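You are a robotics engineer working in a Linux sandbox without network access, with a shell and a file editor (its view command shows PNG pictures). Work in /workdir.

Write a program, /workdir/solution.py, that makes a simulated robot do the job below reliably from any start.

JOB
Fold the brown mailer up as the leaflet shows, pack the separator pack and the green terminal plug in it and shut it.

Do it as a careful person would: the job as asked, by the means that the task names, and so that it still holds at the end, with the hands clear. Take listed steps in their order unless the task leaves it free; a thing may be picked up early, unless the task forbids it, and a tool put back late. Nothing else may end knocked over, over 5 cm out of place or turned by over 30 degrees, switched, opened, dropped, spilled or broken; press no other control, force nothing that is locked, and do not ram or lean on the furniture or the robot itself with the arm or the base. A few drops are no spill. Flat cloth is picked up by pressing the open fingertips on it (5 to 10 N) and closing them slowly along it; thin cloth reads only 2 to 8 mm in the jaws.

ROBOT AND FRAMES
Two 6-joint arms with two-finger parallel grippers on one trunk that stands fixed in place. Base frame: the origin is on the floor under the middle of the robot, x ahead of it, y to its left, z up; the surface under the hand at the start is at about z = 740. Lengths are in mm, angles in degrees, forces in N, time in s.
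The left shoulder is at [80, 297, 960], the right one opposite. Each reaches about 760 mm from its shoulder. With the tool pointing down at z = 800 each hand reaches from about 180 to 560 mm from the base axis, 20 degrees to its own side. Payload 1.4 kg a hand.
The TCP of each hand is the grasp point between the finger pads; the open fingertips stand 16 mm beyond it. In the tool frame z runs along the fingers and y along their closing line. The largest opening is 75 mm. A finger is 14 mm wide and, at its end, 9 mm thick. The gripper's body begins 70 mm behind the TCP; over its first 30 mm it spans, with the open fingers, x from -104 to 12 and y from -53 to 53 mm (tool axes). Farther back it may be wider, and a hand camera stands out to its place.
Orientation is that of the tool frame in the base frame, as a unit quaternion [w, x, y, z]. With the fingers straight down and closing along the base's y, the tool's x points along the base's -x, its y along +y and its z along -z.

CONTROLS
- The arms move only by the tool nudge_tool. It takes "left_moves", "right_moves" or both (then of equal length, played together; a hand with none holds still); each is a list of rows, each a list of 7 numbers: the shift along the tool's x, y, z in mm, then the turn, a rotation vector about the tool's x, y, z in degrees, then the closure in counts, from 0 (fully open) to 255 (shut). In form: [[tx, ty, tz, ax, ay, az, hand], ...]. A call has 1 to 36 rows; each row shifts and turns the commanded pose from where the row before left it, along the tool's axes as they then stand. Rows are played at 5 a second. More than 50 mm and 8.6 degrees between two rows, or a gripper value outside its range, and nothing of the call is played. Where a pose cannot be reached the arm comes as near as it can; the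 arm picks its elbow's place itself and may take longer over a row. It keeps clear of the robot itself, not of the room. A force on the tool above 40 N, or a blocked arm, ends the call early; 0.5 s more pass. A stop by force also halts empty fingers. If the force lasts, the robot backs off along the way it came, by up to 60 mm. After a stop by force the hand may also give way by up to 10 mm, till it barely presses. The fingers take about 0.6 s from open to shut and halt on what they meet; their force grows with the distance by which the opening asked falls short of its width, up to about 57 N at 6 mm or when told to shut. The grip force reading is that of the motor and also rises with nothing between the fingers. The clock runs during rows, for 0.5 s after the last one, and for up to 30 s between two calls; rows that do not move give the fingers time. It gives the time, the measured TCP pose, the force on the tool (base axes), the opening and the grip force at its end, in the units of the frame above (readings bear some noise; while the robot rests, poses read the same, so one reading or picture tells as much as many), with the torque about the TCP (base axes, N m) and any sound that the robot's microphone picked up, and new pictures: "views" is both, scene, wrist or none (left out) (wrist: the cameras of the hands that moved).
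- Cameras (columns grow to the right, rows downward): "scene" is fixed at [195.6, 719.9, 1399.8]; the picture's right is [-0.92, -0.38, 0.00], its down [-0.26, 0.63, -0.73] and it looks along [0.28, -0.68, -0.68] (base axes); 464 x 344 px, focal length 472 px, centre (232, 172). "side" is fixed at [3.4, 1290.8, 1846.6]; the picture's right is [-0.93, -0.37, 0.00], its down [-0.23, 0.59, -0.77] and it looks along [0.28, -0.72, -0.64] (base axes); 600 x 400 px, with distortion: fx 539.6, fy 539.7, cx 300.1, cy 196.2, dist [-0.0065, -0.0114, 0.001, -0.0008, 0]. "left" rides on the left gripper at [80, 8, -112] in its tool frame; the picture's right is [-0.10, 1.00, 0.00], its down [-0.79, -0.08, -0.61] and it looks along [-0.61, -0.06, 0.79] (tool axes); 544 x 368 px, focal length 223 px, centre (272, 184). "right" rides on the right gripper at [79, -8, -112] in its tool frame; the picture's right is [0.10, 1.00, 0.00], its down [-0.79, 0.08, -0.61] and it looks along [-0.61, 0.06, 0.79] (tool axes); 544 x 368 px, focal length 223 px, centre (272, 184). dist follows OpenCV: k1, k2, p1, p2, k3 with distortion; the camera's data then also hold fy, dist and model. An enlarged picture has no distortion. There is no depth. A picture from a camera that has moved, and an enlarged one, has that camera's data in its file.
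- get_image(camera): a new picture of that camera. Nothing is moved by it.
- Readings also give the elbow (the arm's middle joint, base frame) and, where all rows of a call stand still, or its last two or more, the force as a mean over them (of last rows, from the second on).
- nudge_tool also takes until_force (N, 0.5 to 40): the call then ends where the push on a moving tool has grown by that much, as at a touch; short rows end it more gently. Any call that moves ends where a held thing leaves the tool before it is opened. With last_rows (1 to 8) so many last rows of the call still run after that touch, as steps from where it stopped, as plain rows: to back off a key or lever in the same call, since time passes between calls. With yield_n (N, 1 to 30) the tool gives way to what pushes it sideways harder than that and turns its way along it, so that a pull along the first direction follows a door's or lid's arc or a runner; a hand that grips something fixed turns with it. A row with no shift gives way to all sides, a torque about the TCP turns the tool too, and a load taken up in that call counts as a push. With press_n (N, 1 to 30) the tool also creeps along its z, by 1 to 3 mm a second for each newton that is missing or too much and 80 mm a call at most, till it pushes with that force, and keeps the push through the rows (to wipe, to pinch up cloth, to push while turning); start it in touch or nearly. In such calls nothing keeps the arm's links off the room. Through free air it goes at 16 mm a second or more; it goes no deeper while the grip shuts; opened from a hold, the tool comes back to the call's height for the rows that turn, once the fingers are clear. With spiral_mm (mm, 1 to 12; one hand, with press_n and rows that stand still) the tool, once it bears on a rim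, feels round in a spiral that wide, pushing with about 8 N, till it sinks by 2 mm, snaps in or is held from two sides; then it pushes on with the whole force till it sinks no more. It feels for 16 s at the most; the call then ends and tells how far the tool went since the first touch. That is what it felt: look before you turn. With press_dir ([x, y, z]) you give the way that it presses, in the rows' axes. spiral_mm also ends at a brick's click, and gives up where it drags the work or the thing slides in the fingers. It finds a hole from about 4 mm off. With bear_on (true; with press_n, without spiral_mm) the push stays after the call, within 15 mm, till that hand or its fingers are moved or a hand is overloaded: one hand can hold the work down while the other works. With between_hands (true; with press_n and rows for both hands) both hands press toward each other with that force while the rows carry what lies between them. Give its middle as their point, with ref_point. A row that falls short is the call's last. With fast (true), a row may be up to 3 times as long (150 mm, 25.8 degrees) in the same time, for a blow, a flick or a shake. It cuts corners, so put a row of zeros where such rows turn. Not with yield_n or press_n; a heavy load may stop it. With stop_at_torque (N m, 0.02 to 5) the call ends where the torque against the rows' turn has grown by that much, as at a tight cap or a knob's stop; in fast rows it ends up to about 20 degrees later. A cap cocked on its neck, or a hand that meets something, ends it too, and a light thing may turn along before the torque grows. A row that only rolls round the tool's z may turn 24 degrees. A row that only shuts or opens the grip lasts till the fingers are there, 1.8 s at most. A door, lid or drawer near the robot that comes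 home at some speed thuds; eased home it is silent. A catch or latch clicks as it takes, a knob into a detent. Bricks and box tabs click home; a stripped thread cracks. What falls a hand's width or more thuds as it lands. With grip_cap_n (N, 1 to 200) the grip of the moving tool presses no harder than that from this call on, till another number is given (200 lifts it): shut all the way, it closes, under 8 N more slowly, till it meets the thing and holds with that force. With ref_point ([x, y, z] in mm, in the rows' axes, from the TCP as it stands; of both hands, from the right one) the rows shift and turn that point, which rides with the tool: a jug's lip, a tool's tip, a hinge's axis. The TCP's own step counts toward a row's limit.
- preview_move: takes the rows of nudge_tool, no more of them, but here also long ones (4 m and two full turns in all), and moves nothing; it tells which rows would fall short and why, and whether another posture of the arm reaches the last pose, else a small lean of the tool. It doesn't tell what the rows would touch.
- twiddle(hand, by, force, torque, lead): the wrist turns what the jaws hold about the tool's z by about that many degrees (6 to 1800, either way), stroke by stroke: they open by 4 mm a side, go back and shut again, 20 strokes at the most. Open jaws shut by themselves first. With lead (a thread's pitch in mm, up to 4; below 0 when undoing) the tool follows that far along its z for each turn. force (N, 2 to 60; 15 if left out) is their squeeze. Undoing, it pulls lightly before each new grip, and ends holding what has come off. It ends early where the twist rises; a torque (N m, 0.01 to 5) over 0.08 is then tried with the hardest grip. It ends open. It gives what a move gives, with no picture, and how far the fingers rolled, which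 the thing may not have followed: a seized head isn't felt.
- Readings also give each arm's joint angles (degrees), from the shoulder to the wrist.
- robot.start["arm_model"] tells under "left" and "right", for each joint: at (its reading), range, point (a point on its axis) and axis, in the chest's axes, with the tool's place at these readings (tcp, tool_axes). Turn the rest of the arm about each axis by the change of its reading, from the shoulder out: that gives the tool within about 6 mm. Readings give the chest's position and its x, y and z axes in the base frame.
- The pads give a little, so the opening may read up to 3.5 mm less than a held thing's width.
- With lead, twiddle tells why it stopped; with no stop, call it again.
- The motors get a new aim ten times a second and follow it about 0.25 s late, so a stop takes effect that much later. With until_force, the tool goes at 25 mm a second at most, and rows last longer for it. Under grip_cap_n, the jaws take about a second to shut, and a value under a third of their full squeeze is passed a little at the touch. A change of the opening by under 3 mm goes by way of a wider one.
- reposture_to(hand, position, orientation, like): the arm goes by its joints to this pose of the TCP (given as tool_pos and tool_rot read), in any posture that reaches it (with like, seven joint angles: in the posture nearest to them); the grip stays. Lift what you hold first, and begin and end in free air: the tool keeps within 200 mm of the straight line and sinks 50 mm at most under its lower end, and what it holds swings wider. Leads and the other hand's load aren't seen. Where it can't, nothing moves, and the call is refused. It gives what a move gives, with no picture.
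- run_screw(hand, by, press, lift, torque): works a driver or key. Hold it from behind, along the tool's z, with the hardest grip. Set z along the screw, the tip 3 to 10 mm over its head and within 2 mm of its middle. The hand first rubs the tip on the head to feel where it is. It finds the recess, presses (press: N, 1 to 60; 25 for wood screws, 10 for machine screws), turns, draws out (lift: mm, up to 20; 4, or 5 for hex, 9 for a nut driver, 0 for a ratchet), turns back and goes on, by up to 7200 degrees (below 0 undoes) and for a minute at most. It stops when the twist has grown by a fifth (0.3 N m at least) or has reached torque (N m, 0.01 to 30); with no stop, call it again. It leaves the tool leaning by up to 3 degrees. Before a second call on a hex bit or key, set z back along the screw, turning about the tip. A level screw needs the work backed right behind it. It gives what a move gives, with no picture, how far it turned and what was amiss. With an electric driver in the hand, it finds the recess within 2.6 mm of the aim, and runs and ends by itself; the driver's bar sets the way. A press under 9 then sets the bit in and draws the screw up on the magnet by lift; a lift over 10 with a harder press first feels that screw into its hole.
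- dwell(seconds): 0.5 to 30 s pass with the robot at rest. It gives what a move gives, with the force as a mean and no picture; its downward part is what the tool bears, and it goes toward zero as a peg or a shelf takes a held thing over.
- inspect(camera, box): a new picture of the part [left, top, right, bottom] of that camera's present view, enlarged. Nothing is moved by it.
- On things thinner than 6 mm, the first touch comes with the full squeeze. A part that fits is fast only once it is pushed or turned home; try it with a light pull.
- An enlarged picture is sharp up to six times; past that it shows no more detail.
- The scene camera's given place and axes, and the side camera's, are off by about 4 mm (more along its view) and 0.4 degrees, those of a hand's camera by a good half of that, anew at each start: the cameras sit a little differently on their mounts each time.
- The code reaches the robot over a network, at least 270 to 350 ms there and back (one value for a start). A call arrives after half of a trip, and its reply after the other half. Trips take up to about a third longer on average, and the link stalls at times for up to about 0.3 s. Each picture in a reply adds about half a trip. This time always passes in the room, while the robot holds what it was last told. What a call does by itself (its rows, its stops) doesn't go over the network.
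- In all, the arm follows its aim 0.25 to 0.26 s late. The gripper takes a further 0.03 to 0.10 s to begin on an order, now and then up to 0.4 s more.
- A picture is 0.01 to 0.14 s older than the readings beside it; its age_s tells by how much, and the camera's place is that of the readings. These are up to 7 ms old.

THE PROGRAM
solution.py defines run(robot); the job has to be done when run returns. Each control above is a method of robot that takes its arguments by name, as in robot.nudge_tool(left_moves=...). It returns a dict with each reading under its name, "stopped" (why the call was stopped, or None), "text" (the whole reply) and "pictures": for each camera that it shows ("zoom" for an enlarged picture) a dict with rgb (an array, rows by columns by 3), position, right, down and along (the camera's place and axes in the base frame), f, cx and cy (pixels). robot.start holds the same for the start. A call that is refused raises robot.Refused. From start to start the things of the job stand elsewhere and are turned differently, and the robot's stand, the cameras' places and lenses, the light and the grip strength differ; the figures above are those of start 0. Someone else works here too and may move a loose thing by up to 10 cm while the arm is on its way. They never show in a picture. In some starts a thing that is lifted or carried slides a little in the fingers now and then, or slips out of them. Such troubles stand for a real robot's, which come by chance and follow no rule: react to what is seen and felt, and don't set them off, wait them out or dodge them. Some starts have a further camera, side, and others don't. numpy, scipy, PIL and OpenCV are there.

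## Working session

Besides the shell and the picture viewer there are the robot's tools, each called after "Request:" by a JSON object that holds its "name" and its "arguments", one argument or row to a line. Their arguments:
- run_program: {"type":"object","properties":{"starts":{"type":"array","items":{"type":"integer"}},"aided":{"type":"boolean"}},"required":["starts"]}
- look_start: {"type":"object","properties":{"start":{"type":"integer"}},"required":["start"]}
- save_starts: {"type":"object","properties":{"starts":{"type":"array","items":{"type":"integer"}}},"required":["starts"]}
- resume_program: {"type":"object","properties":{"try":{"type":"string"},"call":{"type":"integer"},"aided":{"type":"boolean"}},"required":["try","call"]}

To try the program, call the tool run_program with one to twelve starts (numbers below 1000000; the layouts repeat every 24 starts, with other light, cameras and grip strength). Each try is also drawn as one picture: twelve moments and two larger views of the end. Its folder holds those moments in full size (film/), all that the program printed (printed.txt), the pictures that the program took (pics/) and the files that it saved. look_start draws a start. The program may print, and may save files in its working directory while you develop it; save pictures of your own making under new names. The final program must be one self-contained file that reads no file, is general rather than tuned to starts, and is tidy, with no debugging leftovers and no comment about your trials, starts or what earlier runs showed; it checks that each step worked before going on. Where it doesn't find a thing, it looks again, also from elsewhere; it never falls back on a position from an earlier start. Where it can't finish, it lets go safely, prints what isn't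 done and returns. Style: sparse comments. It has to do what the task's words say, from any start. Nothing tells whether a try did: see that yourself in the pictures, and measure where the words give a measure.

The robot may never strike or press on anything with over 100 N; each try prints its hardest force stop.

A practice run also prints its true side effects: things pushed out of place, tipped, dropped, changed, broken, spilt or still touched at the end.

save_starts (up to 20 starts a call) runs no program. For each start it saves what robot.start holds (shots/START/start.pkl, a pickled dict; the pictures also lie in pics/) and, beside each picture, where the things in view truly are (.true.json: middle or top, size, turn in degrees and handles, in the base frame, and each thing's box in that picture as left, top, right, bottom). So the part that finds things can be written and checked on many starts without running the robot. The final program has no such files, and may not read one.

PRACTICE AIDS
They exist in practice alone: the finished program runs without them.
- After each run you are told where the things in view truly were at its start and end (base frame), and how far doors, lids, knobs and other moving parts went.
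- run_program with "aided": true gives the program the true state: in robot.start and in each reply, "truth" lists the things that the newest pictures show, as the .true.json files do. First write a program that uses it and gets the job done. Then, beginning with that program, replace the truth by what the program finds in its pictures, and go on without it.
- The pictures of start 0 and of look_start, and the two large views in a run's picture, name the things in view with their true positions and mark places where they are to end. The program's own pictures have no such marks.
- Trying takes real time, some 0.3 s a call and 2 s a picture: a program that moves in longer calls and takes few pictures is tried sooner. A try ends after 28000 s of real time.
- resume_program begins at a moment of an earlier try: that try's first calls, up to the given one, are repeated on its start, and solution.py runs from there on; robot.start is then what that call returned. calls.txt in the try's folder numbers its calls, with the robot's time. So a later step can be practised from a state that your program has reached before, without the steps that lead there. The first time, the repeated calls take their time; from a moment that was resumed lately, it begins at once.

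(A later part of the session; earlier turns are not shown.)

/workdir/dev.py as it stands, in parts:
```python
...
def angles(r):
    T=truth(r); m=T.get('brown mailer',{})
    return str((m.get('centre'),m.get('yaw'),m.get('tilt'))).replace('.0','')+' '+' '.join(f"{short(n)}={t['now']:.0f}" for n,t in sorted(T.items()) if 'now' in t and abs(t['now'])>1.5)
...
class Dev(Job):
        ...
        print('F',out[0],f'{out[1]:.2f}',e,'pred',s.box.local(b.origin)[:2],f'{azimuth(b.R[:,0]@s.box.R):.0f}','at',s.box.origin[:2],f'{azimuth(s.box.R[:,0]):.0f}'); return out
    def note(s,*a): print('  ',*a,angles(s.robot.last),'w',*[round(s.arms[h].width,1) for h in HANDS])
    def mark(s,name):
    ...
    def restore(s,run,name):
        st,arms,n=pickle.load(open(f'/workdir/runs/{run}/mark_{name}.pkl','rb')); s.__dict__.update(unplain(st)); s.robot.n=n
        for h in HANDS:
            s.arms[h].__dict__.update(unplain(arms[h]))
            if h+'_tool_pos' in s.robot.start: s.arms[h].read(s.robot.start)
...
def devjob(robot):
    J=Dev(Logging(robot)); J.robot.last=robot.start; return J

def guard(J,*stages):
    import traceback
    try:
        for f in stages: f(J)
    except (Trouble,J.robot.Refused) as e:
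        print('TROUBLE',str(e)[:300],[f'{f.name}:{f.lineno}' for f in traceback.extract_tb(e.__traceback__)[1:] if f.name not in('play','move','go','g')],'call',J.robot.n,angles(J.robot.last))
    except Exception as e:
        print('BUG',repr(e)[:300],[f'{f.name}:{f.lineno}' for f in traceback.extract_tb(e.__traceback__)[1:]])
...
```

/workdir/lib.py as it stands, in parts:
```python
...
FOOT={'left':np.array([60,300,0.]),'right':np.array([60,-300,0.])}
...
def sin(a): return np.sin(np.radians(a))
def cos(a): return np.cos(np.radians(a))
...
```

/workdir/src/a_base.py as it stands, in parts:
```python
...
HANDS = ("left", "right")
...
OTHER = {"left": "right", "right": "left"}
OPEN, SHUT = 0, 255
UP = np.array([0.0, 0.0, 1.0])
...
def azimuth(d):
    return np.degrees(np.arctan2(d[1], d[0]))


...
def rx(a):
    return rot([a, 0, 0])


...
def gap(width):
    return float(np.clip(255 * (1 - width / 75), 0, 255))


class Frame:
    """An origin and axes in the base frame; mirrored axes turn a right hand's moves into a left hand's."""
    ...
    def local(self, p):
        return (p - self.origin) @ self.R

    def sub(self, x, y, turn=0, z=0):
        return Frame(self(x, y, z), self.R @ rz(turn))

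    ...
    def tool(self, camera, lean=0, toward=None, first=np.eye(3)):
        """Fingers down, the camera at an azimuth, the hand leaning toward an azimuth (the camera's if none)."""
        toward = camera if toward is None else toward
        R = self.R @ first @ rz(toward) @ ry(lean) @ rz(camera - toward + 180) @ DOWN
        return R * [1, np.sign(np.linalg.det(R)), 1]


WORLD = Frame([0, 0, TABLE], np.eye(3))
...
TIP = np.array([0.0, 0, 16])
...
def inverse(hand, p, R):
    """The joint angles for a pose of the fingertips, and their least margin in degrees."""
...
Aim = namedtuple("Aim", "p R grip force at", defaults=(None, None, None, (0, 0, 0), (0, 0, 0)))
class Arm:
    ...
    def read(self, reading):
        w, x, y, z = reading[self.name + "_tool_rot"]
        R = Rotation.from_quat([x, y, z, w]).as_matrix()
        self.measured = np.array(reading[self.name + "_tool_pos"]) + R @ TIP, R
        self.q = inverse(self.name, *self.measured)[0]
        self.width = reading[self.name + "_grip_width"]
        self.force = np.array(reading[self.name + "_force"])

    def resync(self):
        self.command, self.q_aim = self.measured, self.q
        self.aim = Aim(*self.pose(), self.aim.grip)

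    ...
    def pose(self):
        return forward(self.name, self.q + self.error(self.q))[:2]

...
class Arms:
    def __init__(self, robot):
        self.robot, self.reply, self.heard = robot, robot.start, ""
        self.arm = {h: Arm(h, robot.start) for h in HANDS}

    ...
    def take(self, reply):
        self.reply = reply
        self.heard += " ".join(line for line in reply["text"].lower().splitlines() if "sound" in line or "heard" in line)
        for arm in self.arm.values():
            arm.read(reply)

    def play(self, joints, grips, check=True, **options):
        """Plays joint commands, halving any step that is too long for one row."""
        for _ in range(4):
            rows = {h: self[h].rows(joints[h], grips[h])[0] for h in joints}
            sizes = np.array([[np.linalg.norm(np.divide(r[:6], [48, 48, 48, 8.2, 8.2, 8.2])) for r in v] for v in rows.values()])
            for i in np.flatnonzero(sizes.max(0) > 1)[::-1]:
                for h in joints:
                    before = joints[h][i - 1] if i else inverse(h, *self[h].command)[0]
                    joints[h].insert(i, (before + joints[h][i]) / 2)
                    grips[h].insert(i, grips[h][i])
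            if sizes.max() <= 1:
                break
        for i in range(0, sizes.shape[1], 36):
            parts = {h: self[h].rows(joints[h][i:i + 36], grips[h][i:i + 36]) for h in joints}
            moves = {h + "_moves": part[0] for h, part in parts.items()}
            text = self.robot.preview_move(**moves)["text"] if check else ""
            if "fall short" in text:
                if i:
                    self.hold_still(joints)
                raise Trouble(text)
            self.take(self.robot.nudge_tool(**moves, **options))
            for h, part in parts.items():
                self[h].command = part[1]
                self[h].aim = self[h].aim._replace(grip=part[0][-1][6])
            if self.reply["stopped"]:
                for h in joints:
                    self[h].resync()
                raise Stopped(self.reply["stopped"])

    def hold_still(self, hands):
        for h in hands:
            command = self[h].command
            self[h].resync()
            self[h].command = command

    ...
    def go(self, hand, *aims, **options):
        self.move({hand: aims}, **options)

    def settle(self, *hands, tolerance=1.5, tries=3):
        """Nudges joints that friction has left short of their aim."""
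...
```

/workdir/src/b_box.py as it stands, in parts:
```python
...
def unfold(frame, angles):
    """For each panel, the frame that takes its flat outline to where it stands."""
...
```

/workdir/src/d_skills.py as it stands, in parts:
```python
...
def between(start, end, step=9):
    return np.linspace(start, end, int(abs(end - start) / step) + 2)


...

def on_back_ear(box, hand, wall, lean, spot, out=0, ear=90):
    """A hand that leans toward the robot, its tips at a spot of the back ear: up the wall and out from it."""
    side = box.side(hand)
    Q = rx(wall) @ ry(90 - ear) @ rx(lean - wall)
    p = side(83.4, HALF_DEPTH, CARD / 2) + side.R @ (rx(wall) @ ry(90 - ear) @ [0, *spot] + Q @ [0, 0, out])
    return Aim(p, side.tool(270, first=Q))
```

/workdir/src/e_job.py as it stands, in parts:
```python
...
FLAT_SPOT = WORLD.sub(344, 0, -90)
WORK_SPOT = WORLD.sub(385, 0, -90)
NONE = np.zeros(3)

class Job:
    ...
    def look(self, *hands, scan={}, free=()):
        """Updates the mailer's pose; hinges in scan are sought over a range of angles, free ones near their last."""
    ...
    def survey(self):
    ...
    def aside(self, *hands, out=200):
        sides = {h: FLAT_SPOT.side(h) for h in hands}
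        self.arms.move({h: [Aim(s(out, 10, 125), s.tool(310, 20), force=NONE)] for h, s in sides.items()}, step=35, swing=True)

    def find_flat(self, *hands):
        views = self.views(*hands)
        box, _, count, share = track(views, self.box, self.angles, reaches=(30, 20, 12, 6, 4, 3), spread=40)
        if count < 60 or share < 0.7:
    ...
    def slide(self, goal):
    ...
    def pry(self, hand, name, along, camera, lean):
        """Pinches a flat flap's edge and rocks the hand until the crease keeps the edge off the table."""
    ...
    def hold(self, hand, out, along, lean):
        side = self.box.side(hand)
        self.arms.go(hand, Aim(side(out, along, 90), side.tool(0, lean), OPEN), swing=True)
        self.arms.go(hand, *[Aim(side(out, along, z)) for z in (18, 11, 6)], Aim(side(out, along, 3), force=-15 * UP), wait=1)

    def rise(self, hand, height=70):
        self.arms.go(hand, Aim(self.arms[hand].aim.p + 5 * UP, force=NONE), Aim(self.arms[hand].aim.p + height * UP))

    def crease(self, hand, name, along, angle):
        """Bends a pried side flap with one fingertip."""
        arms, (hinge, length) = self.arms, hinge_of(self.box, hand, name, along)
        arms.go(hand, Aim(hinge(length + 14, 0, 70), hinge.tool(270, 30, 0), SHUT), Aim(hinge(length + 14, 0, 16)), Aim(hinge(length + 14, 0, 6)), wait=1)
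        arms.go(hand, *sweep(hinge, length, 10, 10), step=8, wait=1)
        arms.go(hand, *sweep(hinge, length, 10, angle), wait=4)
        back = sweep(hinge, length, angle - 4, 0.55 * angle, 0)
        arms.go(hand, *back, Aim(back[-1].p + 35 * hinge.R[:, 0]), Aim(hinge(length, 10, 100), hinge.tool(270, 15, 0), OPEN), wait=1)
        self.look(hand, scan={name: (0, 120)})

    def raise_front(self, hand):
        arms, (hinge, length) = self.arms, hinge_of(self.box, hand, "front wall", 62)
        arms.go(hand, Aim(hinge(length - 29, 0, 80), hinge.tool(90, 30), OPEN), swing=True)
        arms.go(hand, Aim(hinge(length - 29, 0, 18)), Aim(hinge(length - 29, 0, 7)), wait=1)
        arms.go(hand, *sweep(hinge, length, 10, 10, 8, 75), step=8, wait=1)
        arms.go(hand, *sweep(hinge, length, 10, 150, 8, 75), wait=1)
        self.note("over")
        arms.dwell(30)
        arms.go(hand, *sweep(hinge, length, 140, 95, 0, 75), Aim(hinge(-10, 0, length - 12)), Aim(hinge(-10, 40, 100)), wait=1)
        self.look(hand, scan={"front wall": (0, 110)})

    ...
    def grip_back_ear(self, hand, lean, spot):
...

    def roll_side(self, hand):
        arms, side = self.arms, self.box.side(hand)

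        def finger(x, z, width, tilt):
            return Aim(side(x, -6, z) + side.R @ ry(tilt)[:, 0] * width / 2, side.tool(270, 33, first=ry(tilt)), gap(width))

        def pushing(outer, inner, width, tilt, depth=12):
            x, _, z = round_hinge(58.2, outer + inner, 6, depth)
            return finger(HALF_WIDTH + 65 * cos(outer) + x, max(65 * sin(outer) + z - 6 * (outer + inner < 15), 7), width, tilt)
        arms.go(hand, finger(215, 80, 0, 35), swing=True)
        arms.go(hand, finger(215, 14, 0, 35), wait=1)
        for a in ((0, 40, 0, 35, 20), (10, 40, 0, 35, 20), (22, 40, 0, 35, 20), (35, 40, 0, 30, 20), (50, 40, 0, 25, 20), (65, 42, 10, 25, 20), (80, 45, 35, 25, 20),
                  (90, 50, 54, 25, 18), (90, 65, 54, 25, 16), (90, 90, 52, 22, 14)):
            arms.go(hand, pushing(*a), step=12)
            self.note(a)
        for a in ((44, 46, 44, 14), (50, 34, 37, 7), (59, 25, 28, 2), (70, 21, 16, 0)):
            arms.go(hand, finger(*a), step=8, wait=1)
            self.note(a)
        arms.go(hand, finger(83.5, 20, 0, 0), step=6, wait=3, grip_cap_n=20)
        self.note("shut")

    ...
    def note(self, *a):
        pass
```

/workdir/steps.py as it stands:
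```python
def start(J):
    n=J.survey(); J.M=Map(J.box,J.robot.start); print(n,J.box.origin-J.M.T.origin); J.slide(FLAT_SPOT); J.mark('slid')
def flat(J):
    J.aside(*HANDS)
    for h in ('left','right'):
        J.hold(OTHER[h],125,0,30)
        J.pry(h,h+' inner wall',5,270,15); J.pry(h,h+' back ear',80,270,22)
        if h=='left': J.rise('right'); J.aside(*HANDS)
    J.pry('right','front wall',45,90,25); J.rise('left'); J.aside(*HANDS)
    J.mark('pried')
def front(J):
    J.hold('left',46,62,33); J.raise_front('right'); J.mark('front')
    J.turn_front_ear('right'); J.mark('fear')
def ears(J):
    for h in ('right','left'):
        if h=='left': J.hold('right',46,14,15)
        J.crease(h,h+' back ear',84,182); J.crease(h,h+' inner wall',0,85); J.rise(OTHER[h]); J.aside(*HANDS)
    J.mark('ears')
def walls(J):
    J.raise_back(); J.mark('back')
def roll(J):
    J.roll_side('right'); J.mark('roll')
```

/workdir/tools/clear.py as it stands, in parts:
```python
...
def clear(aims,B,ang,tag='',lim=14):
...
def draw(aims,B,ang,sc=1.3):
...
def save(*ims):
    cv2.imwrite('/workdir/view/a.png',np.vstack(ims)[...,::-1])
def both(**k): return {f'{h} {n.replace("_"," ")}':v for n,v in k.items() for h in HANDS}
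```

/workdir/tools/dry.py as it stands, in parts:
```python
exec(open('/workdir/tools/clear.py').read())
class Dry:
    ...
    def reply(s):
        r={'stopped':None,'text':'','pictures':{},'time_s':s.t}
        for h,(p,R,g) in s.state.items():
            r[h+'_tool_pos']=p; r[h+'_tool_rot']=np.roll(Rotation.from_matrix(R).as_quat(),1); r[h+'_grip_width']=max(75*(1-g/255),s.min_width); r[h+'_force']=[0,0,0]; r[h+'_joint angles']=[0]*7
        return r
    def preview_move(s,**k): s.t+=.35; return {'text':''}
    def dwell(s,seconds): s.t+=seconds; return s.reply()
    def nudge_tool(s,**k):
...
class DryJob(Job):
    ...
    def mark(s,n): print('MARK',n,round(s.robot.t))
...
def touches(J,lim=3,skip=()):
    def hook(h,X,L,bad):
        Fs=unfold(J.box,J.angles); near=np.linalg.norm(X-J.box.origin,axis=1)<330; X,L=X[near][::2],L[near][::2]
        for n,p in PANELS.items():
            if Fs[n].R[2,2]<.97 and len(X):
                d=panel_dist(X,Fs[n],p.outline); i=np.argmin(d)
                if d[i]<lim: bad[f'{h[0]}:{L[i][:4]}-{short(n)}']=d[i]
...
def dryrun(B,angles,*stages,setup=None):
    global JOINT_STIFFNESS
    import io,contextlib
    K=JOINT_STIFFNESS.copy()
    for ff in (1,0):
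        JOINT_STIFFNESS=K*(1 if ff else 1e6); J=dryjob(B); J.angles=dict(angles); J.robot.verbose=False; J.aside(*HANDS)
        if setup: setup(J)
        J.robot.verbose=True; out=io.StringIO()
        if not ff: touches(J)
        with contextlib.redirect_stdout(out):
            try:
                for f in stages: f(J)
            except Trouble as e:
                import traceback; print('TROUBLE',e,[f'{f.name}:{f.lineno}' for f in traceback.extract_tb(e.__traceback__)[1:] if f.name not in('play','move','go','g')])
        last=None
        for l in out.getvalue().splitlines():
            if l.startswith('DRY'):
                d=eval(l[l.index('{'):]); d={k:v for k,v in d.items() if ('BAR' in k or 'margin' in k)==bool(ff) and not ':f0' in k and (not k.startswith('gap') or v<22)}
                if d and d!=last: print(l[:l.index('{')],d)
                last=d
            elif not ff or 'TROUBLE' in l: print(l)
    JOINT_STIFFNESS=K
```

```bash
cd /workdir
cat tools/clear.py; cat hand.py | head -40; cat > /tmp/a.py <<'E'
exec(open('/workdir/dev.py').read())
print('rel azimuth of lean (0=away from shoulder):',list(range(0,181,30)))
for r in (220,260,300,340,380,420,460,500):
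  out=[]
  for az in range(0,181,30):
    best=[]
    for cam in (90,-90):
      m=-1
      for lean in range(0,80,2):
        p=FOOT['left']+[r*cos(-35),r*sin(-35),760]
        if inverse('left',p,WORLD.tool(az-35+cam,lean,az-35))[1]>6: m=lean
        elif m>=0: break
      best.append(m)
    out.append('%2d/%2d'%tuple(best))
  print(r,' '.join(out))
E
python3 /tmp/a.py
```

```text
import sys; sys.path.insert(0,'/workdir')
import hand as HM
exec(open('/workdir/dev.py').read())
from scipy.spatial import cKDTree
def panel_dist(X,F,outline):
    L=F.local(X); P=np.array(outline,float); a=P; b=np.roll(P,-1,0); d=b-a
    t=np.clip(((L[:,None,:2]-a)*d).sum(2)/(d*d).sum(1),0,1); e=np.linalg.norm(L[:,None,:2]-a-t[...,None]*d,axis=2).min(1)
    y=L[:,1:2]; ins=(((a[:,1]>y)!=(b[:,1]>y))&(L[:,:1]<a[:,0]+(y-a[:,1])*d[:,0]/np.where(d[:,1]==0,1e-9,d[:,1]))).sum(1)%2==1
    return np.hypot(np.where(ins,0,e),L[:,2])
def cloud(h,aim):
    w=round(75*(1-(aim.grip if aim.grip is not None else 255)/255)/3)*3
    return HM.cloud(h,aim.p-aim.R@TIP,aim.R,w)
def clear(aims,B,ang,tag='',lim=14):
    Fs=unfold(B,ang); C={h:cloud(h,a) for h,a in aims.items()}; out=[]
    for h,a in aims.items():
        q,m=inverse(h,a.p,a.R); X,L=C[h]; s=f'{h[0]} m{m:.0f} q{q.round().astype(int).tolist()}'
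        low=X[:,2]<872
        if low.any() and X[low,0].min()<190: s+=f' BAR{X[low,0].min():.0f}'
        nt=~np.char.startswith(L,'f0'); i=np.argmin(X[nt,2])
        if X[nt,2][i]<752: s+=f' table:{X[nt,2][i]-740:.0f}{L[nt][i]}'
        for n,p in PANELS.items():
            d=panel_dist(X,Fs[n],p.outline); i=np.argmin(d)
            if d[i]<lim: s+=f' {short(n)}:{d[i]:.0f}{L[i]}'
        out.append(s)
    if len(C)==2: g=HM.gap(C['left'],C['right']); out.append(f'gap {g[0]:.0f} {g[1]} {g[2]}')
    print(tag,' | '.join(out))
def draw(aims,B,ang,sc=1.3):
    Fs=unfold(B,ang); ims=[]
    for ax in ((0,1),(0,2),(1,2)):
        im=np.full((440,520,3),255,np.uint8); c=np.array([260,260 if ax[1]==1 else 420])
        f=lambda X:(B.local(np.array(X))[:,ax]*[sc,-sc]+c).round().astype(np.int32)
        for h,a in aims.items():
            for p in f(cloud(h,a)[0]): cv2.circle(im,tuple(map(int,p)),0,(90,90,200) if h=='left' else (90,170,90))
        for n,p in PANELS.items(): cv2.polylines(im,[f([Fs[n](x,y,0) for x,y in p.outline])],True,(160,80,0),1,cv2.LINE_AA)
        ims.append(im)
    return np.hstack(ims)
def save(*ims):
    cv2.imwrite('/workdir/view/a.png',np.vstack(ims)[...,::-1])
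def both(**k): return {f'{h} {n.replace("_"," ")}':v for n,v in k.items() for h in HANDS}
from lib import *
from scipy.spatial import cKDTree, ConvexHull
def boxv(x,y,z): return np.array([(a,b,c) for a in x for b in y for c in z],float)
def cylv(c,ax,r,l0,l1,n=12):
    ax=unit(ax); u=unit(np.cross(ax,[.3,.5,.8])); v=np.cross(ax,u)
    return np.array([c+ax*l+r*(u*np.cos(a)+v*np.sin(a)) for l in (l0,l1) for a in np.arange(n)*2*np.pi/n])
def finger_parts():
    tip=np.array([(6,0,16),(-5,0,16),(6,4,16),(-5,4,16),(8,0,-10),(-27,0,-10),(8,9,-10),(-27,8,-10)],float)
    mid=np.array([(8,0,-10),(-27,0,-10),(8,9,-10),(-27,8,-10),(10,0,-45),(-58,0,-45),(10,26,-45),(-58,14,-45)],float)
    top=np.array([(10,0,-45),(-58,0,-45),(10,26,-45),(-58,14,-45),(11,0,-68),(-92,0,-60),(-92,0,-68),(11,32,-58),(11,32,-68),(-92,18,-60),(-92,18,-68)],float)
    return [tip,mid,top]
def hand_parts(h,w):
    P={}
    for s in (1,-1):
        for i,f in enumerate(finger_parts()): P[f'f{i}{"+-"[s<0]}']=(f+[0,w/2,0])*[1,s,1]
    P['body']=boxv((-104,12),(-53,53),(-100,-70)); P['motor']=cylv(np.array([-44.,0,0]),[0,0,1],29,-195,-100)
    P['lug']=boxv((-102,-72),(-16,16),(-125,-100))
    cy=8 if h=='left' else -8
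    P['cam']=boxv((-13,13),(-13,13),(-24,0))@Ry(-37.6).T+[80,cy,-112]; P['stick']=boxv((-5,80),(cy-4,cy+4),(-128,-120))
    return P
def surf(V,step=5):
    out=[]
    for t in V[ConvexHull(V).simplices]:
        n=int(max(np.linalg.norm(t-np.roll(t,1,0),axis=1))/step)+1
        i,j=np.mgrid[:n+1,:n+1]; m=i+j<=n; a,b=i[m]/n,j[m]/n
        out.append(t[0]+a[:,None]*(t[1]-t[0])+b[:,None]*(t[2]-t[0]))
    out=np.vstack(out); return out[np.unique(np.round(out/(step*.6)),axis=0,return_index=True)[1]]
_c={}
def cloud(h,p,R,w=0,arm=True):
    if (h,w) not in _c:
        P=hand_parts(h,w); S={k:surf(v) for k,v in P.items()}; _c[h,w]=np.vstack(list(S.values())),np.concatenate([[k]*len(v) for k,v in S.items()])
    X,L=_c[h,w]; X=X@R.T+p
    if arm:
        q=ik(h,p,R)[0]; _,_,ps,ax=fk(h,q,True); a5=ax[4]*SIGN[h][4]
        for n,V in (('j5',cylv(ps[4],a5,30,28,75)),('j4',cylv(ps[3],ax[3],32,-35,35)),('l4',cylv(ps[4]+a5*50,ps[3]-ps[4],28,0,85)),('fore',cylv(ps[3],ps[2]+unit(np.cross(ps[3]-ps[2],ax[3]))*60-ps[3],28,0,250))):
            S=surf(V,9); X=np.vstack([X,S]); L=np.r_[L,[n]*len(S)]
    return X,L
def gap(A,B):
    d,i=cKDTree(A[0]).query(B[0]); j=np.argmin(d); return d[j],A[1][i[j]],B[1][j]
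rel azimuth of lean (0=away from shoulder): [0, 30, 60, 90, 120, 150, 180]
220 50/50 52/56 62/68 76/78 78/-1 78/ 8 22/22
260 44/44 46/48 56/62 72/78 78/-1 72/ 4 32/32
300 36/36 38/42 50/56 70/76 78/-1 70/-1 42/42
340 30/30 32/36 42/-1 66/-1 78/-1 70/-1 54/54
380 24/24 26/30 34/-1 62/-1 78/-1 72/-1 58/58
420 18/18 18/24 24/-1 54/-1 78/-1 74/66 62/62
460 12/12 10/18 12/-1 38/-1 78/-1 78/70 66/66
500  4/ 4  0/-1 -1/-1 -1/-1 78/-1 78/74 70/70
```

```bash
cd /workdir; grep -h -o "stopped in row.*" runs/*/printed.txt | sed 's/row [0-9]*/row N/; s/(\[.*//' | cut -c1-230 | sort | uniq -c | sort -rn | head; grep -h -i "left the tool" runs/*/printed.txt | cut -c1-250 | head -3; cat runs/047_start22/printed.txt | cut -c1-170 | tail -22
```

```text
      2 stopped in row N (right hand): the force on the tool passed its limit at 40 N (the readings are from after the stop); the commanded pose is now the measured one 
      2 stopped in row N (left hand): the force on the tool passed its limit at 40 N (the readings are from after the stop); the commanded pose is now the measured one
      1 stopped in row N (right hand): the held thing left the tool;
      1 stopped in row N (right hand): the force on the tool passed its limit at 40 N (the readings are from after the stop); the commanded pose is now the measured one ['flat:5', 'pry:98'] call 95 
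      1 stopped in row N (right hand): the force on the tool passed its limit at 40 N (the readings are from after the stop); the commanded pose is now the measured one
      1 stopped in row N (right hand): the arm was blocked (hand on something outside); the commanded pose is now the measured one']
      1 stopped in row N (right hand): the arm was blocked (hand on something outside); the commanded pose is now the measured one
      1 stopped in row N (left hand): the force on the tool passed i
57 {'lean': np.int64(25), 'cap': np.int64(17), 'press': np.int64(22), 'share': np.float64(0.35), 'margin': np.int64(4), 'unload': np.int64(1), 'shrink': np.int64(3)} stopped in row 3 (right hand): the held thing left the tool;
L21 l 186 0.68 err[ 0.6 -1.3] -1.2 | lbe=96 | ([328, 5, 741], -89, 0) bw=40 lbe=95 rbe=92 riw=11
L22 r 317 0.94 err[2.4 0.9] -0.5 | bw=81 l=-1 rbe=93 | ([385, 7, 741], -91, 0) bw=80 fw=14 lbe=85 liw=17 l=-2 riw=11
MARK back call 327 t 406.5
L23 r 61 0.55 err[  2.8 -20.8] -10.1 | fw=71 | ([422, 5, 741], -77, 0) bw=83 fw=17 lbe=72 liw=17 rbe=92
MARK front call 339 t 453.2
L24 r 66 0.50 err[  2.2 -26.8] -9.5 | rfe=22 fw=69 | ([422, 4, 741], -77, 0) bw=83 fw=17 lbe=72 liw=17 riw=11
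MARK fear call 346 t 468.0
   (8, 18, 0, 25) ([422, 4, 741], -77, 0) bw=83 lbe=72 liw=17 riw=11 w 0.3 0.0
   (20, 25, 0, 25) ([422, 3, 741], -77, 0) bw=83 lbe=72 liw=17 riw=11 w 0.3 0.0
   (35, 30, 0, 25, 15) ([422, 3, 741], -77, 0) bw=83 lbe=72 liw=17 riw=11 w 0.3 0.0
   (50, 35, 0, 25, 18) ([421, 3, 741], -77, 0) bw=83 lbe=72 liw=17 riw=11 w 0.3 0.0
   (65, 38, 10, 25, 20) ([421, 3, 741], -77, 0) bw=83 lbe=72 liw=17 rbe=92 w 0.3 9.9
   (80, 40, 35, 25, 20) ([421, 3, 741], -77, 0) bw=83 lbe=72 liw=17 rbe=92 w 0.3 34.7
   (90, 45, 54, 25, 18) ([421, 3, 741], -77, 0) bw=83 lbe=72 liw=17 rbe=92 w 0.3 53.8
   (90, 65, 54, 25, 16) ([421, 3, 741], -77, 0) bw=83 fw=17 lbe=72 liw=17 rbe=92 w 0.3 53.8
   (90, 90, 52, 22, 14) ([421, 3, 741], -77, 0) bw=83 fw=17 lbe=72 liw=17 rbe=92 w 0.3 52.0
   (44, 46, 44, 14) ([421, 3, 741], -77, 0) bw=83 fw=17 lbe=72 liw=17 rbe=92 w 0.3 43.9
   (50, 34, 37, 7) ([421, 3, 741], -77, 0) bw=83 fw=17 lbe=72 liw=17 rbe=92 w 0.3 37.2
   (59, 25, 28, 2) ([421, 3, 741], -77, 0) bw=83 fw=17 lbe=72 liw=17 rbe=92 w 0.3 27.9
   (70, 21, 16, 0) ([421, 3, 741], -77, 0) bw=83 fw=17 lbe=72 liw=17 rbe=92 w 0.3 15.8
   shut ([421, 3, 741], -77, 0) bw=83 fw=17 lbe=72 liw=17 rbe=92 w 0.3 0.0
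MARK roll call 380 t 500.9
```

```bash
cd /workdir; python3 - <<'E'
import re
p='src/a_base.py'; s=open(p).read()
s=s.replace('''                for h in joints:
                    self[h].resync()
                raise Stopped''','''                for arm in self.arm.values():
                    arm.resync()
                self.adrift = set(HANDS)
                raise Stopped''')
s=s.replace('''self.robot, self.reply, self.heard = robot, robot.start, ""''','''self.robot, self.reply, self.heard, self.adrift = robot, robot.start, "", set()''')
s=s.replace('''    def hold_still(self, hands):''','''    def anchor(self, hand):
        """Rows are relative and a stop leaves their origin in doubt; this sets it anew, in free air."""
        p, R = self[hand].command
        self.take(self.robot.reposture_to(hand=hand, position=(p - R @ TIP).tolist(), like=list(self.reply[hand + "_joint angles"]),
                                          orientation=np.roll(Rotation.from_matrix(R).as_quat(), 1).tolist()))
        self.adrift.discard(hand)

    def hold_still(self, hands):''')
open(p,'w').write(s)

p='src/d_skills.py'; s=open(p).read()
s=s[:s.index('def on_back_ear')]+'''def edgewise(flap, x, y, heading, camera, out=0):
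    """A hand that pinches a flap, its tips at a point of the flat outline; it comes from a heading, its camera to one side."""
    along, across = (flap.R @ [cos(a), sin(a), 0] for a in (heading, heading + 90 * camera))
    return Aim(flap(x, y, 0) + out * along, np.array([across, np.cross(-along, across), -along]).T)


def on_back_ear(box, hand, wall, slant, spot, out=0, ear=90):
    """The tips lie at a spot up the wall and out from it; with no slant the hand stands square to the wall."""
    flap = unfold(box.side(hand), {"back wall": wall, "right back ear": ear})["right back ear"]
    return edgewise(flap, 83.4 + spot[1], HALF_DEPTH + spot[0], slant, -1, out)


def on_front_wall(box, hand, wall, out=0, slant=0):
    flap = unfold(box.side(hand), {"front wall": wall})["front wall"]
    return edgewise(flap, 44, -HALF_DEPTH - 24, 270 + slant, 1, out)


def tipped(box, angle):
    """The mailer rocked back on its back wall's hinge."""
    pivot, Q = np.array([0, HALF_DEPTH, 0]), rx(-angle)
    return Frame(box(*(pivot - Q @ pivot)), box.R @ Q)


def blend(a, b, t):
    return a.sub(*a.local(b.origin)[:2] * t, azimuth(b.R[:, 0] @ a.R) * t)
'''
open(p,'w').write(s)

p='src/e_job.py'; s=open(p).read()
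s=s.replace('''step=35, swing=True)

    def find_flat''','''step=35, swing=True)
        for hand in self.arms.adrift & set(hands):
            self.arms.anchor(hand)

    def find_flat''')
a=s.index('    def raise_front'); b=s.index('    def roll_side')
s=s[:a]+'''    def grip_back_ear(self, hand, slant, spot):
        def on(out):
            return on_back_ear(self.box, hand, self.angles.get("back wall", 0), slant, spot, out, min(self.angles[hand + " back ear"], 90))
        self.arms.go(hand, on(85)._replace(grip=gap(36)), swing=True, wait=2)
        self.look(hand, free=[hand + " back ear", "back wall"])
        self.arms.go(hand, on(25), on(0), step=15, wait=1)
        self.arms.settle(hand)
        self.arms.go(hand, Aim(grip=SHUT), wait=3)

    def tip_back(self):
        """Creases the back wall by an ear and lays it flat again, which lifts the base and the front wall."""
        arms, spot, start = self.arms, (26, 22), self.box
        self.grip_back_ear("right", 15, spot)
        arms.go("right", *[on_back_ear(blend(start, PASS_SPOT, t), "right", 74 * t, 15, spot)._replace(force=-3 * UP) for t in np.linspace(0, 1, 14)], wait=1)
        self.note("stroke")
        arms.dwell(10)
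        arms.go("right", *[on_back_ear(PASS_SPOT, "right", a, 15, spot) for a in between(68, 0, 6)], Aim(force=NONE), wait=1)
        self.box, self.angles["back wall"] = PASS_SPOT, 30
        self.note("tipped")

    def raise_front(self):
        arms, tilt = self.arms, 30

        def on(box, wall, out=0, slant=0):
            return on_front_wall(box, "left", wall, out, slant)
        up = tipped(self.box, tilt)
        arms.go("left", on(up, 8, 75)._replace(grip=gap(65)), swing=True, wait=1)
        self.note("before")
        arms.go("left", on(up, 8), step=15, wait=1)
        arms.go("left", Aim(grip=SHUT), wait=3)
        self.note("gripped")
        arms.go("right", Aim(grip=gap(36)), wait=1)
        arms.go("right", on_back_ear(self.box, "right", 0, 15, (26, 22), 70))
        self.aside("right", out=260)
        arms.go("left", *[on(tipped(blend(self.box, BEND_SPOT, t / 2), tilt * (1 - t)), 8 + 82 * t) for t in np.linspace(0, 1, 10)],
                *[on(blend(self.box, BEND_SPOT, t), 90)._replace(force=-4 * UP) for t in np.linspace(0.5, 1, 6)])
        self.box = BEND_SPOT
        self.note("upright")
        for seconds in (1, 1):
            arms.go("left", *[on(self.box, a) for a in between(90, 146, 6)], wait=1)
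            self.note("over")
            for _ in range(seconds):
                arms.dwell(30)
            arms.go("left", *[on(self.box, a) for a in between(140, 88, 6)], wait=1)
            arms.go("left", Aim(grip=gap(40)), wait=3)
            self.note("rest")
            arms.go("left", Aim(grip=SHUT), wait=3)
        arms.go("left", *[on(blend(self.box, WORK_SPOT, t), 90) for t in np.linspace(0, 1, 6)], wait=1)
        self.box, self.angles["front wall"] = WORK_SPOT, 90
        self.look("right", free=["back wall", "front wall"])

    def turn_front_ear(self, hand):
        arms, side = self.arms, self.box.side(hand)
        corner = side.sub(83.4, -HALF_DEPTH - 35 * cos(self.angles["front wall"]))

        def behind(a, z=32, off=6):
            return Aim(corner(39 * cos(a) + off * sin(a), 39 * sin(a) - off * cos(a), z))
        arms.go(hand, behind(0, 90, 18)._replace(R=side.tool(270, 42, 0), grip=SHUT), swing=True)
        arms.go(hand, behind(0, off=18), wait=1)
        arms.go(hand, *map(behind, between(0, 155)), wait=8)
        self.note("over")
        arms.go(hand, *map(behind, between(150, 60)), behind(45, off=12), Aim(side(150, -30, 110), side.tool(270, 25, 0), OPEN), wait=1)
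        self.look(hand, scan={hand + " front ear": (0, 120)}, free=["front wall"])

    def raise_back(self):
        arms, low = self.arms, (4, 36)
        arms.go("left", Aim(grip=gap(30), force=NONE), wait=1)
        arms.go("left", on_front_wall(self.box, "left", 90, 70))
        self.aside(*HANDS)
        self.look(*HANDS, free=["back wall", "front wall"])
        slant = self.angles["back wall"] + 12
        self.grip_back_ear("left", slant, low)
        arms.go("left", *[on_back_ear(self.box, "left", a, slant, low)._replace(force=-2 * UP) for a in between(slant - 12, 92, 5)],
                on_back_ear(self.box, "left", 96, slant, low, ear=86)._replace(force=-12 * UP), wait=1)
        self.angles.update({"back wall": 88, "left back ear": 86})
        self.look("right", free=["back wall", "lid", "right back ear", "front wall"])

'''+s[b:]
s=s.replace("WORK_SPOT = WORLD.sub(385, 0, -90)","PASS_SPOT = WORLD.sub(385, -10, -135)\nBEND_SPOT = WORLD.sub(365, 50, -58)\nWORK_SPOT = WORLD.sub(385, 0, -90)")
s=s.replace('''        arms.go(hand, Aim(hinge(length + 14, 0, 70), hinge.tool(270, 30, 0), SHUT), Aim(hinge(length + 14, 0, 16)), Aim(hinge(length + 14, 0, 6)), wait=1)''',
'''        arms.go(hand, Aim(hinge(length + 14, 0, 80), hinge.tool(270, 30, 0), SHUT), *[Aim(hinge(length + 14, 0, z)) for z in (16, 5)], wait=1)''')
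open(p,'w').write(s)
E
cat > steps.py <<'E'
def start(J):
    n=J.survey(); J.M=Map(J.box,J.robot.start); print(n,J.box.origin-J.M.T.origin); J.slide(FLAT_SPOT); J.mark('slid')
def flat(J):
    J.aside(*HANDS)
    for h in ('left','right'):
        J.hold(OTHER[h],125,0,30)
        J.pry(h,h+' inner wall',5,270,15); J.pry(h,h+' back ear',80,270,22)
        J.rise(OTHER[h]); J.aside(*HANDS)
    J.mark('pried')
def ears(J):
    for h in ('right','left'):
        J.hold(OTHER[h],48,5,20)
        J.crease(h,h+' back ear',84,178); J.crease(h,h+' inner wall',0,85); J.rise(OTHER[h]); J.aside(*HANDS)
    J.mark('ears')
def front(J):
    J.tip_back(); J.mark('tipped'); J.raise_front(); J.mark('front')
    J.turn_front_ear('right'); J.mark('fear')
def walls(J):
    J.raise_back(); J.mark('back')
def roll(J):
    J.roll_side('right'); J.mark('roll')
E
python3 - <<'E'
p='/workdir/tools/dry.py'; s=open(p).read()
s=s.replace("    def dwell(s,seconds)","    def reposture_to(s,**k): return s.reply()\n    def dwell(s,seconds)")
open(p,'w').write(s)
E
cat > /tmp/t.py <<'E'
exec(open('/workdir/tools/dry.py').read())
dryrun(WORLD.sub(352,0,-88),both(back_ear=92,inner_wall=42),front,walls,roll)
E
python3 /tmp/t.py
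```

```text
TROUBLE the right hand cannot reach [ 444. -104.  861.] ['front:16', 'tip_back:149', 'grip_back_ear:140', 'commands:221']
TROUBLE the right hand cannot reach [ 444. -104.  861.] ['front:16', 'tip_back:149', 'grip_back_ear:140', 'commands:221']
```

```bash
cd /workdir; python3 - <<'E'
p='src/e_job.py'; s=open(p).read()
s=s.replace('''        def on(out):
            return on_back_ear(self.box, hand, self.angles.get("back wall", 0), slant, spot, out, min(self.angles[hand + " back ear"], 90))
        self.arms.go(hand, on(85)._replace(grip=gap(36)), swing=True, wait=2)
        self.look(hand, free=[hand + " back ear", "back wall"])
        self.arms.go(hand, on(25), on(0), step=15, wait=1)''','''        def on(out):
            wall = self.angles.get("back wall", 0)
            return on_back_ear(self.box, hand, wall, slant - out / 5, spot, out, min(self.angles[hand + " back ear"], 90))
        self.arms.go(hand, on(85)._replace(grip=gap(36)), swing=True, wait=2)
        self.look(hand, free=[hand + " back ear", "back wall"])
        self.arms.go(hand, on(25), on(0), step=15, wait=1)''')
open(p,'w').write(s)
E
python3 /tmp/t.py
```

```text
TROUBLE the right hand cannot reach [434. -81. 763.] ['front:16', 'tip_back:150', 'grip_back_ear:143', 'commands:221']
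TROUBLE the right hand cannot reach [434. -81. 763.] ['front:16', 'tip_back:150', 'grip_back_ear:143', 'commands:221']
```

```bash
cd /workdir; cat > /tmp/a.py <<'E'
exec(open('/workdir/dev.py').read())
for B in (WORLD.sub(352,0,-88),WORLD.sub(340,0,-90),WORLD.sub(385,-10,-135)):
  for sl in (0,5,10,15,25):
    a=on_back_ear(B,'right',0,sl,(26,22)); q,m=inverse('right',a.p,a.R); print(sl,a.p.round(),q.round(),round(m))
E
python3 /tmp/a.py
```

```text
0 [434. -81. 763.] [28. 55. 69. 55. 90. 26.] 33
5 [434. -81. 763.] [27. 61. 59. 64. 88. 25.] 24
10 [434. -81. 763.] [26. 68. 47. 74. 86. 24.] 14
15 [434. -81. 763.] [26. 80. 25. 89. 84. 23.] -1
25 [434. -81. 763.] [ 24.  88.  14. 101.  81.  21.] -38
0 [419. -83. 763.] [28. 52. 76. 52. 90. 28.] 36
5 [419. -83. 763.] [27. 57. 67. 60. 88. 27.] 28
10 [419. -83. 763.] [27. 63. 57. 69. 86. 26.] 19
15 [419. -83. 763.] [26. 70. 45. 79. 84. 25.] 9
25 [419. -83. 763.] [ 24.  88.  14. 101.  80.  22.] -25
0 [ 382. -125.  763.] [ 22.  37. 103.  39.  90.  67.] 49
5 [ 382. -125.  763.] [ 20.  39. 101.  42.  85.  65.] 46
10 [ 382. -125.  763.] [18. 42. 98. 45. 81. 63.] 43
15 [ 382. -125.  763.] [16. 45. 95. 48. 77. 60.] 40
25 [ 382. -125.  763.] [13. 51. 87. 55. 69. 55.] 33
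```

```bash
cd /workdir; python3 - <<'E'
p='src/e_job.py'; s=open(p).read()
a=s.index('        arms, spot, start = self.arms, (26, 22)'); b=s.index('    def raise_front')
s=s[:a]+'''        arms, start = self.arms, self.box

        def on(wall, slant=24, box=PASS_SPOT):
            return on_back_ear(box, "right", wall, slant, EAR_SPOT)
        self.grip_back_ear("right", 3, EAR_SPOT)
        arms.go("right", *[on(0, 3, blend(start, PASS_SPOT, t)) for t in np.linspace(0, 1, 12)], wait=1)
        arms.go("right", Aim(grip=gap(16)), Aim(), on(0), wait=1)
        arms.settle("right")
        arms.go("right", Aim(grip=SHUT), wait=3)
        self.note("regripped")
        arms.go("right", *[on(a)._replace(force=-3 * UP) for a in between(0, 82, 6)], wait=1)
        self.note("stroke")
        arms.dwell(10)
        arms.go("right", *map(on, between(76, 0, 6)), Aim(force=NONE), wait=1)
        self.box, self.angles["back wall"] = PASS_SPOT, 35
        self.note("tipped")

'''+s[b:]
s=s.replace('on_back_ear(self.box, "right", 0, 15, (26, 22), 70)','on_back_ear(self.box, "right", 0, 10, EAR_SPOT, 80)').replace('arms, tilt = self.arms, 30','arms, tilt = self.arms, 33').replace("NONE = np.zeros(3)","EAR_SPOT = (22, 20)\nNONE = np.zeros(3)")
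s=s.replace("on(up, 8, 75)","on(up, 5, 75)").replace("on(up, 8)","on(up, 5)").replace("8 + 82 * t","5 + 85 * t")
open(p,'w').write(s)
E
python3 /tmp/t.py
```

```text
DRY ['front:16', 'tip_back:160']  {'rmargin': 7}
TROUBLE the left hand cannot reach [313.  70. 754.] ['front:16', 'raise_front:186', 'commands:221']
MARK tipped 45
DRY ['front:16', 'raise_front:173']  {'r:f2+-l': 0, 'r:lug-tf': 0, 'r:f1--rlw': 0}
DRY ['front:16', 'raise_front:178']  {'r:f2+-l': 0, 'r:lug-tf': 0, 'r:f2--rlw': 0}
DRY ['front:16', 'raise_front:179']  {'r:f2+-l': 0, 'r:body-tf': 0, 'r:f2--rlw': 0}
TROUBLE the left hand cannot reach [313.  70. 754.] ['front:16', 'raise_front:186', 'commands:221']
```

```bash
cd /workdir; cat > /tmp/a.py <<'E'
exec(open('/workdir/tools/clear.py').read())
for x,y,yaw in ((365,50,-58),(365,50,-45),(365,50,-35),(345,60,-45),(345,80,-55),(340,20,-45),(330,60,-55),(330,100,-60)):
    B=WORLD.sub(x,y,yaw); print(x,y,yaw,[ (w,sl,round(inverse('left',*on_front_wall(B,'left',w,0,sl)[:2])[1])) for w in (135,146,152) for sl in (0,15)])
B=WORLD.sub(345,60,-45); a={'left':on_front_wall(B,'left',146)._replace(grip=255)}; ang={'front wall':146,'back wall':35,**both(back_ear=92,inner_wall=42)}
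clear(a,B,ang); save(draw(a,B,ang))
E
python3 /tmp/a.py
```

```text
365 50 -58 [(135, 0, 17), (135, 15, 39), (146, 0, 2), (146, 15, 25), (152, 0, -8), (152, 15, 15)]
365 50 -45 [(135, 0, 32), (135, 15, 41), (146, 0, 20), (146, 15, 31), (152, 0, 12), (152, 15, 27)]
365 50 -35 [(135, 0, 44), (135, 15, 42), (146, 0, 34), (146, 15, 31), (152, 0, 29), (152, 15, 25)]
345 60 -45 [(135, 0, 36), (135, 15, 41), (146, 0, 25), (146, 15, 31), (152, 0, 17), (152, 15, 27)]
345 80 -55 [(135, 0, 24), (135, 15, 43), (146, 0, 11), (146, 15, 31), (152, 0, 3), (152, 15, 22)]
340 20 -45 [(135, 0, 39), (135, 15, 41), (146, 0, 30), (146, 15, 31), (152, 0, 22), (152, 15, 25)]
330 60 -55 [(135, 0, 28), (135, 15, 42), (146, 0, 16), (146, 15, 34), (152, 0, 7), (152, 15, 29)]
330 100 -60 [(135, 0, 23), (135, 15, 39), (146, 0, 9), (146, 15, 25), (152, 0, 1), (152, 15, 16)]
 l m25 q[23, 60, 86, 63, 40, -36] b:10f0+ fw:0f0+ bw:6body l:0j5
```

View /workdir/view/a.png

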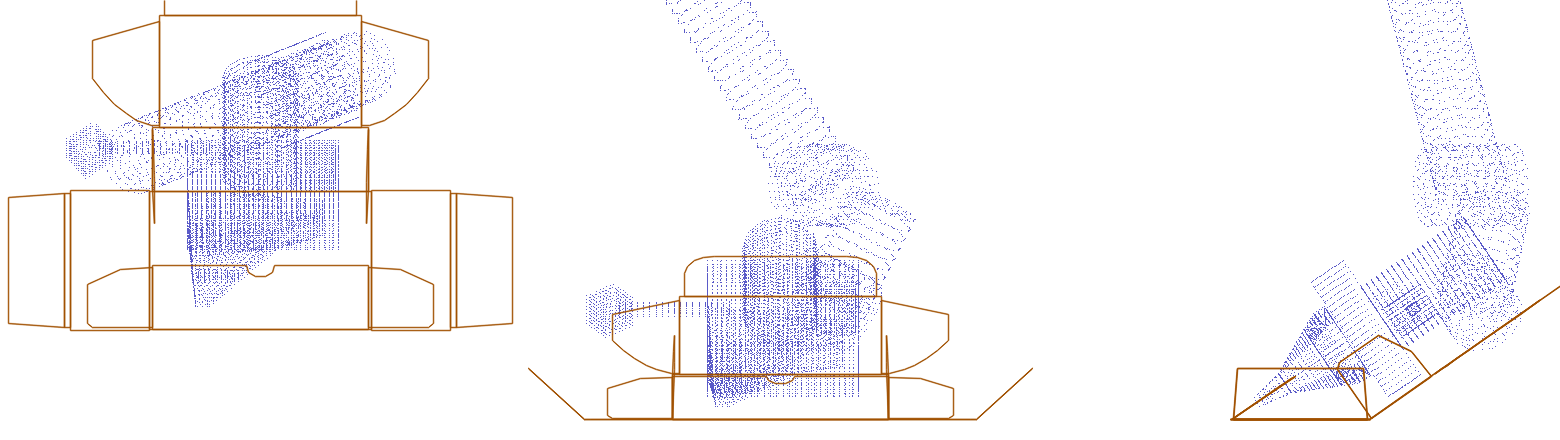

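```bash
cd /workdir; sed -i 's/BEND_SPOT = .*/BEND_SPOT = WORLD.sub(355, 35, -45)/' src/e_job.py; python3 - <<'E'
p='/workdir/tools/dry.py'; s=open(p).read()
s=s.replace("self.box","s.box")
s=s.replace("    def hook(h,X,L,bad):\n","    def hook(h,X,L,bad):\n        import traceback\n        if any(f.name in skip for f in traceback.extract_stack()): return\n").replace("if not ff: touches(J)","if not ff: touches(J,skip=('tip_back','raise_front'))")
open(p,'w').write(s)
E
python3 /tmp/t.py
```

```text
DRY ['front:16', 'tip_back:160']  {'rmargin': 7}
MARK tipped 45
MARK front 155
DRY ['front:17', 'turn_front_ear:204']  {'l:f1+-fw': 0}
DRY ['front:17', 'turn_front_ear:206']  {'l:f1+-fw': 0, 'gap body-body': 8}
DRY ['front:17', 'turn_front_ear:208']  {'l:f1+-fw': 0, 'gap body-body': 13}
MARK fear 172
DRY ['walls:19', 'raise_back:219']  {'l:f2--fw': 0, 'l:f2+-lfe': 1, 'l:f2--lfe': 0}
MARK back 194
DRY ['roll:21', 'roll_side:233']  {'l:f2--fw': 0, 'l:f2--lfe': 0}
MARK roll 225
```

```bash
cd /workdir; python3 - <<'E'
p='src/e_job.py'; s=open(p).read()
s=s.replace('''        arms.go("left", *[on(blend(self.box, WORK_SPOT, t), 90) for t in np.linspace(0, 1, 6)], wait=1)
        self.box, self.angles["front wall"] = WORK_SPOT, 90
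''','''        arms.go("left", on(self.box, 90)._replace(force=-10 * UP), wait=1)
        self.angles["front wall"] = 90
''')
s=s.replace("side.tool(270, 42, 0)","side.tool(270, 48, 0)").replace("between(0, 155)","between(0, 150)").replace("between(150, 60)","between(145, 60)")
a=s.index('        arms, low = self.arms, (4, 36)'); b=s.index('    def roll_side')
s=s[:a]+'''        arms, low = self.arms, (12, 36)
        arms.go("left", Aim(grip=gap(30), force=NONE), wait=1)
        arms.go("left", on_front_wall(self.box, "left", 90, 90))
        self.look(*HANDS, free=["back wall", "front wall"])
        self.aside("right", out=260)
        start, wall = self.box, self.angles["back wall"]
        self.grip_back_ear("left", 64, low)
        arms.go("left", *[on_back_ear(blend(start, WORK_SPOT, t), "left", wall + (90 - wall) * t, 64, low)._replace(force=-2 * UP) for t in np.linspace(0, 1, 12)],
                on_back_ear(WORK_SPOT, "left", 98, 64, (16, 36), ear=87)._replace(force=-12 * UP), wait=1)
        self.box = WORK_SPOT
        self.angles.update({"back wall": 88, "left back ear": 87})
        self.aside("right")
        self.look("right", free=["back wall", "lid", "right back ear", "front wall", "right front ear"])

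'''+s[b:]
open(p,'w').write(s)
E
python3 /tmp/t.py
```

```text
DRY ['front:16', 'tip_back:160']  {'rmargin': 7}
TROUBLE the right hand cannot reach [ 394. -112.  835.] ['front:17', 'turn_front_ear:204', 'commands:221']
MARK tipped 45
MARK front 154
TROUBLE the right hand cannot reach [ 394. -112.  835.] ['front:17', 'turn_front_ear:204', 'commands:221']
```

```bash
cd /workdir; sed -i 's/side.tool(270, 48, 0)/side.tool(250, 46, 340)/; s/side.tool(270, 25, 0), OPEN), wait=1)$/side.tool(270, 25, 330), OPEN), wait=1)/' src/e_job.py; python3 /tmp/t.py
```

```text
DRY ['front:16', 'tip_back:160']  {'rmargin': 7}
MARK tipped 45
MARK front 154
DRY ['front:17', 'turn_front_ear:204']  {'l:f1--fw': 0}
DRY ['front:17', 'turn_front_ear:206']  {'l:f1--fw': 0, 'gap body-body': 11, 'r:f1--rfe': 1}
DRY ['front:17', 'turn_front_ear:208']  {'l:f1--fw': 0, 'r:f2--rfe': 0, 'gap body-body': 15}
MARK fear 170
DRY ['raise_back:218', 'grip_back_ear:144']  {'l:f2--l': 0, 'l:lug-tf': 0, 'l:f2+-llw': 0}
DRY ['grip_back_ear:145', 'settle:320']  {'l:body-l': 0, 'l:body-tf': 2, 'l:f2+-llw': 0}
DRY ['grip_back_ear:145', 'settle:320']  {'l:f2--l': 0, 'l:lug-tf': 0, 'l:f2+-llw': 0}
DRY ['grip_back_ear:145', 'settle:320']  {'l:body-l': 0, 'l:body-tf': 2, 'l:f2+-llw': 0}
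DRY ['walls:19', 'raise_back:219']  {'l:body-l': 0, 'l:lug-tf': 1, 'l:f1--lbe': 0, 'l:f2+-llw': 0, 'l:body-llw': 0}
DRY ['raise_back:223', 'aside:46']  {'l:body-llw': 2}
MARK back 198
MARK roll 229
```

```bash
cd /workdir; sed -i 's/"left", 64, low)/"left", 54, low)/; s/\* t, 64, low)/* t, 54, low)/; s/"left", 98, 64, (16, 36)/"left", 96, 54, (15, 39)/; s/low = self.arms, (12, 36)/low = self.arms, (12, 39)/; s/between(0, 150)/between(0, 145)/; s/between(145, 60)/between(140, 60)/; s/side.tool(250, 46, 340)/side.tool(255, 50, 345)/' src/e_job.py; sed -i 's/edgewise(flap, 44, -HALF/edgewise(flap, 51, -HALF/' src/d_skills.py; python3 /tmp/t.py
cat > solution.py <<'E'
exec(open('/workdir/dev.py').read())
def run(robot):
    J=devjob(robot); J.restore('042_start22','slid')
    Dev.enough=lambda s,name,k: s.angles[name]>8 and k>=3
    guard(J,flat,ears,front,walls,roll)
E
```

```text
DRY ['front:16', 'tip_back:160']  {'rmargin': 7}
MARK tipped 45
MARK front 154
DRY ['front:17', 'turn_front_ear:204']  {'l:f1--fw': 0}
DRY ['front:17', 'turn_front_ear:208']  {'l:f1--fw': 0, 'r:f2--rfe': 0, 'r:body-riw': 1}
MARK fear 170
DRY ['raise_back:218', 'grip_back_ear:144']  {'l:body-l': 0, 'l:body-llw': 0}
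DRY ['raise_back:218', 'grip_back_ear:146']  {'l:f1--lbe': 0}
DRY ['walls:19', 'raise_back:219']  {'l:f1--lbe': 0, 'l:cam-lfe': 2}
MARK back 198
MARK roll 229
```

```bash
cd /workdir; python3 - <<'E'
p='dev.py'; s=open(p).read()
s=s.replace('''    def note(s,*a): print('  ',*a,angles(s.robot.last),'w',*[round(s.arms[h].width,1) for h in HANDS])''',
'''    cam=None
    def note(s,*a):
        if s.cam: s.robot.get_image(camera=s.cam)
        print('  ',*a,angles(s.robot.last),'w',*[round(s.arms[h].width,1) for h in HANDS],*([f"e{h[0]}{(s.arms[h].pose()[0]-s.arms[h].aim.p)@s.box.R} F{s.arms[h].force@s.box.R}" for h in HANDS if s.arms[h].aim.p[2]<TABLE+118] if s.cam else []))''')
open(p,'w').write(s)
p='steps.py'; s=open(p).read()
s=s.replace("    J.tip_back();","    J.cam='scene'; J.tip_back();").replace("    J.roll_side('right');","    J.cam='right'; J.roll_side('right');")
open(p,'w').write(s)
E
```

```text
(no output)
```

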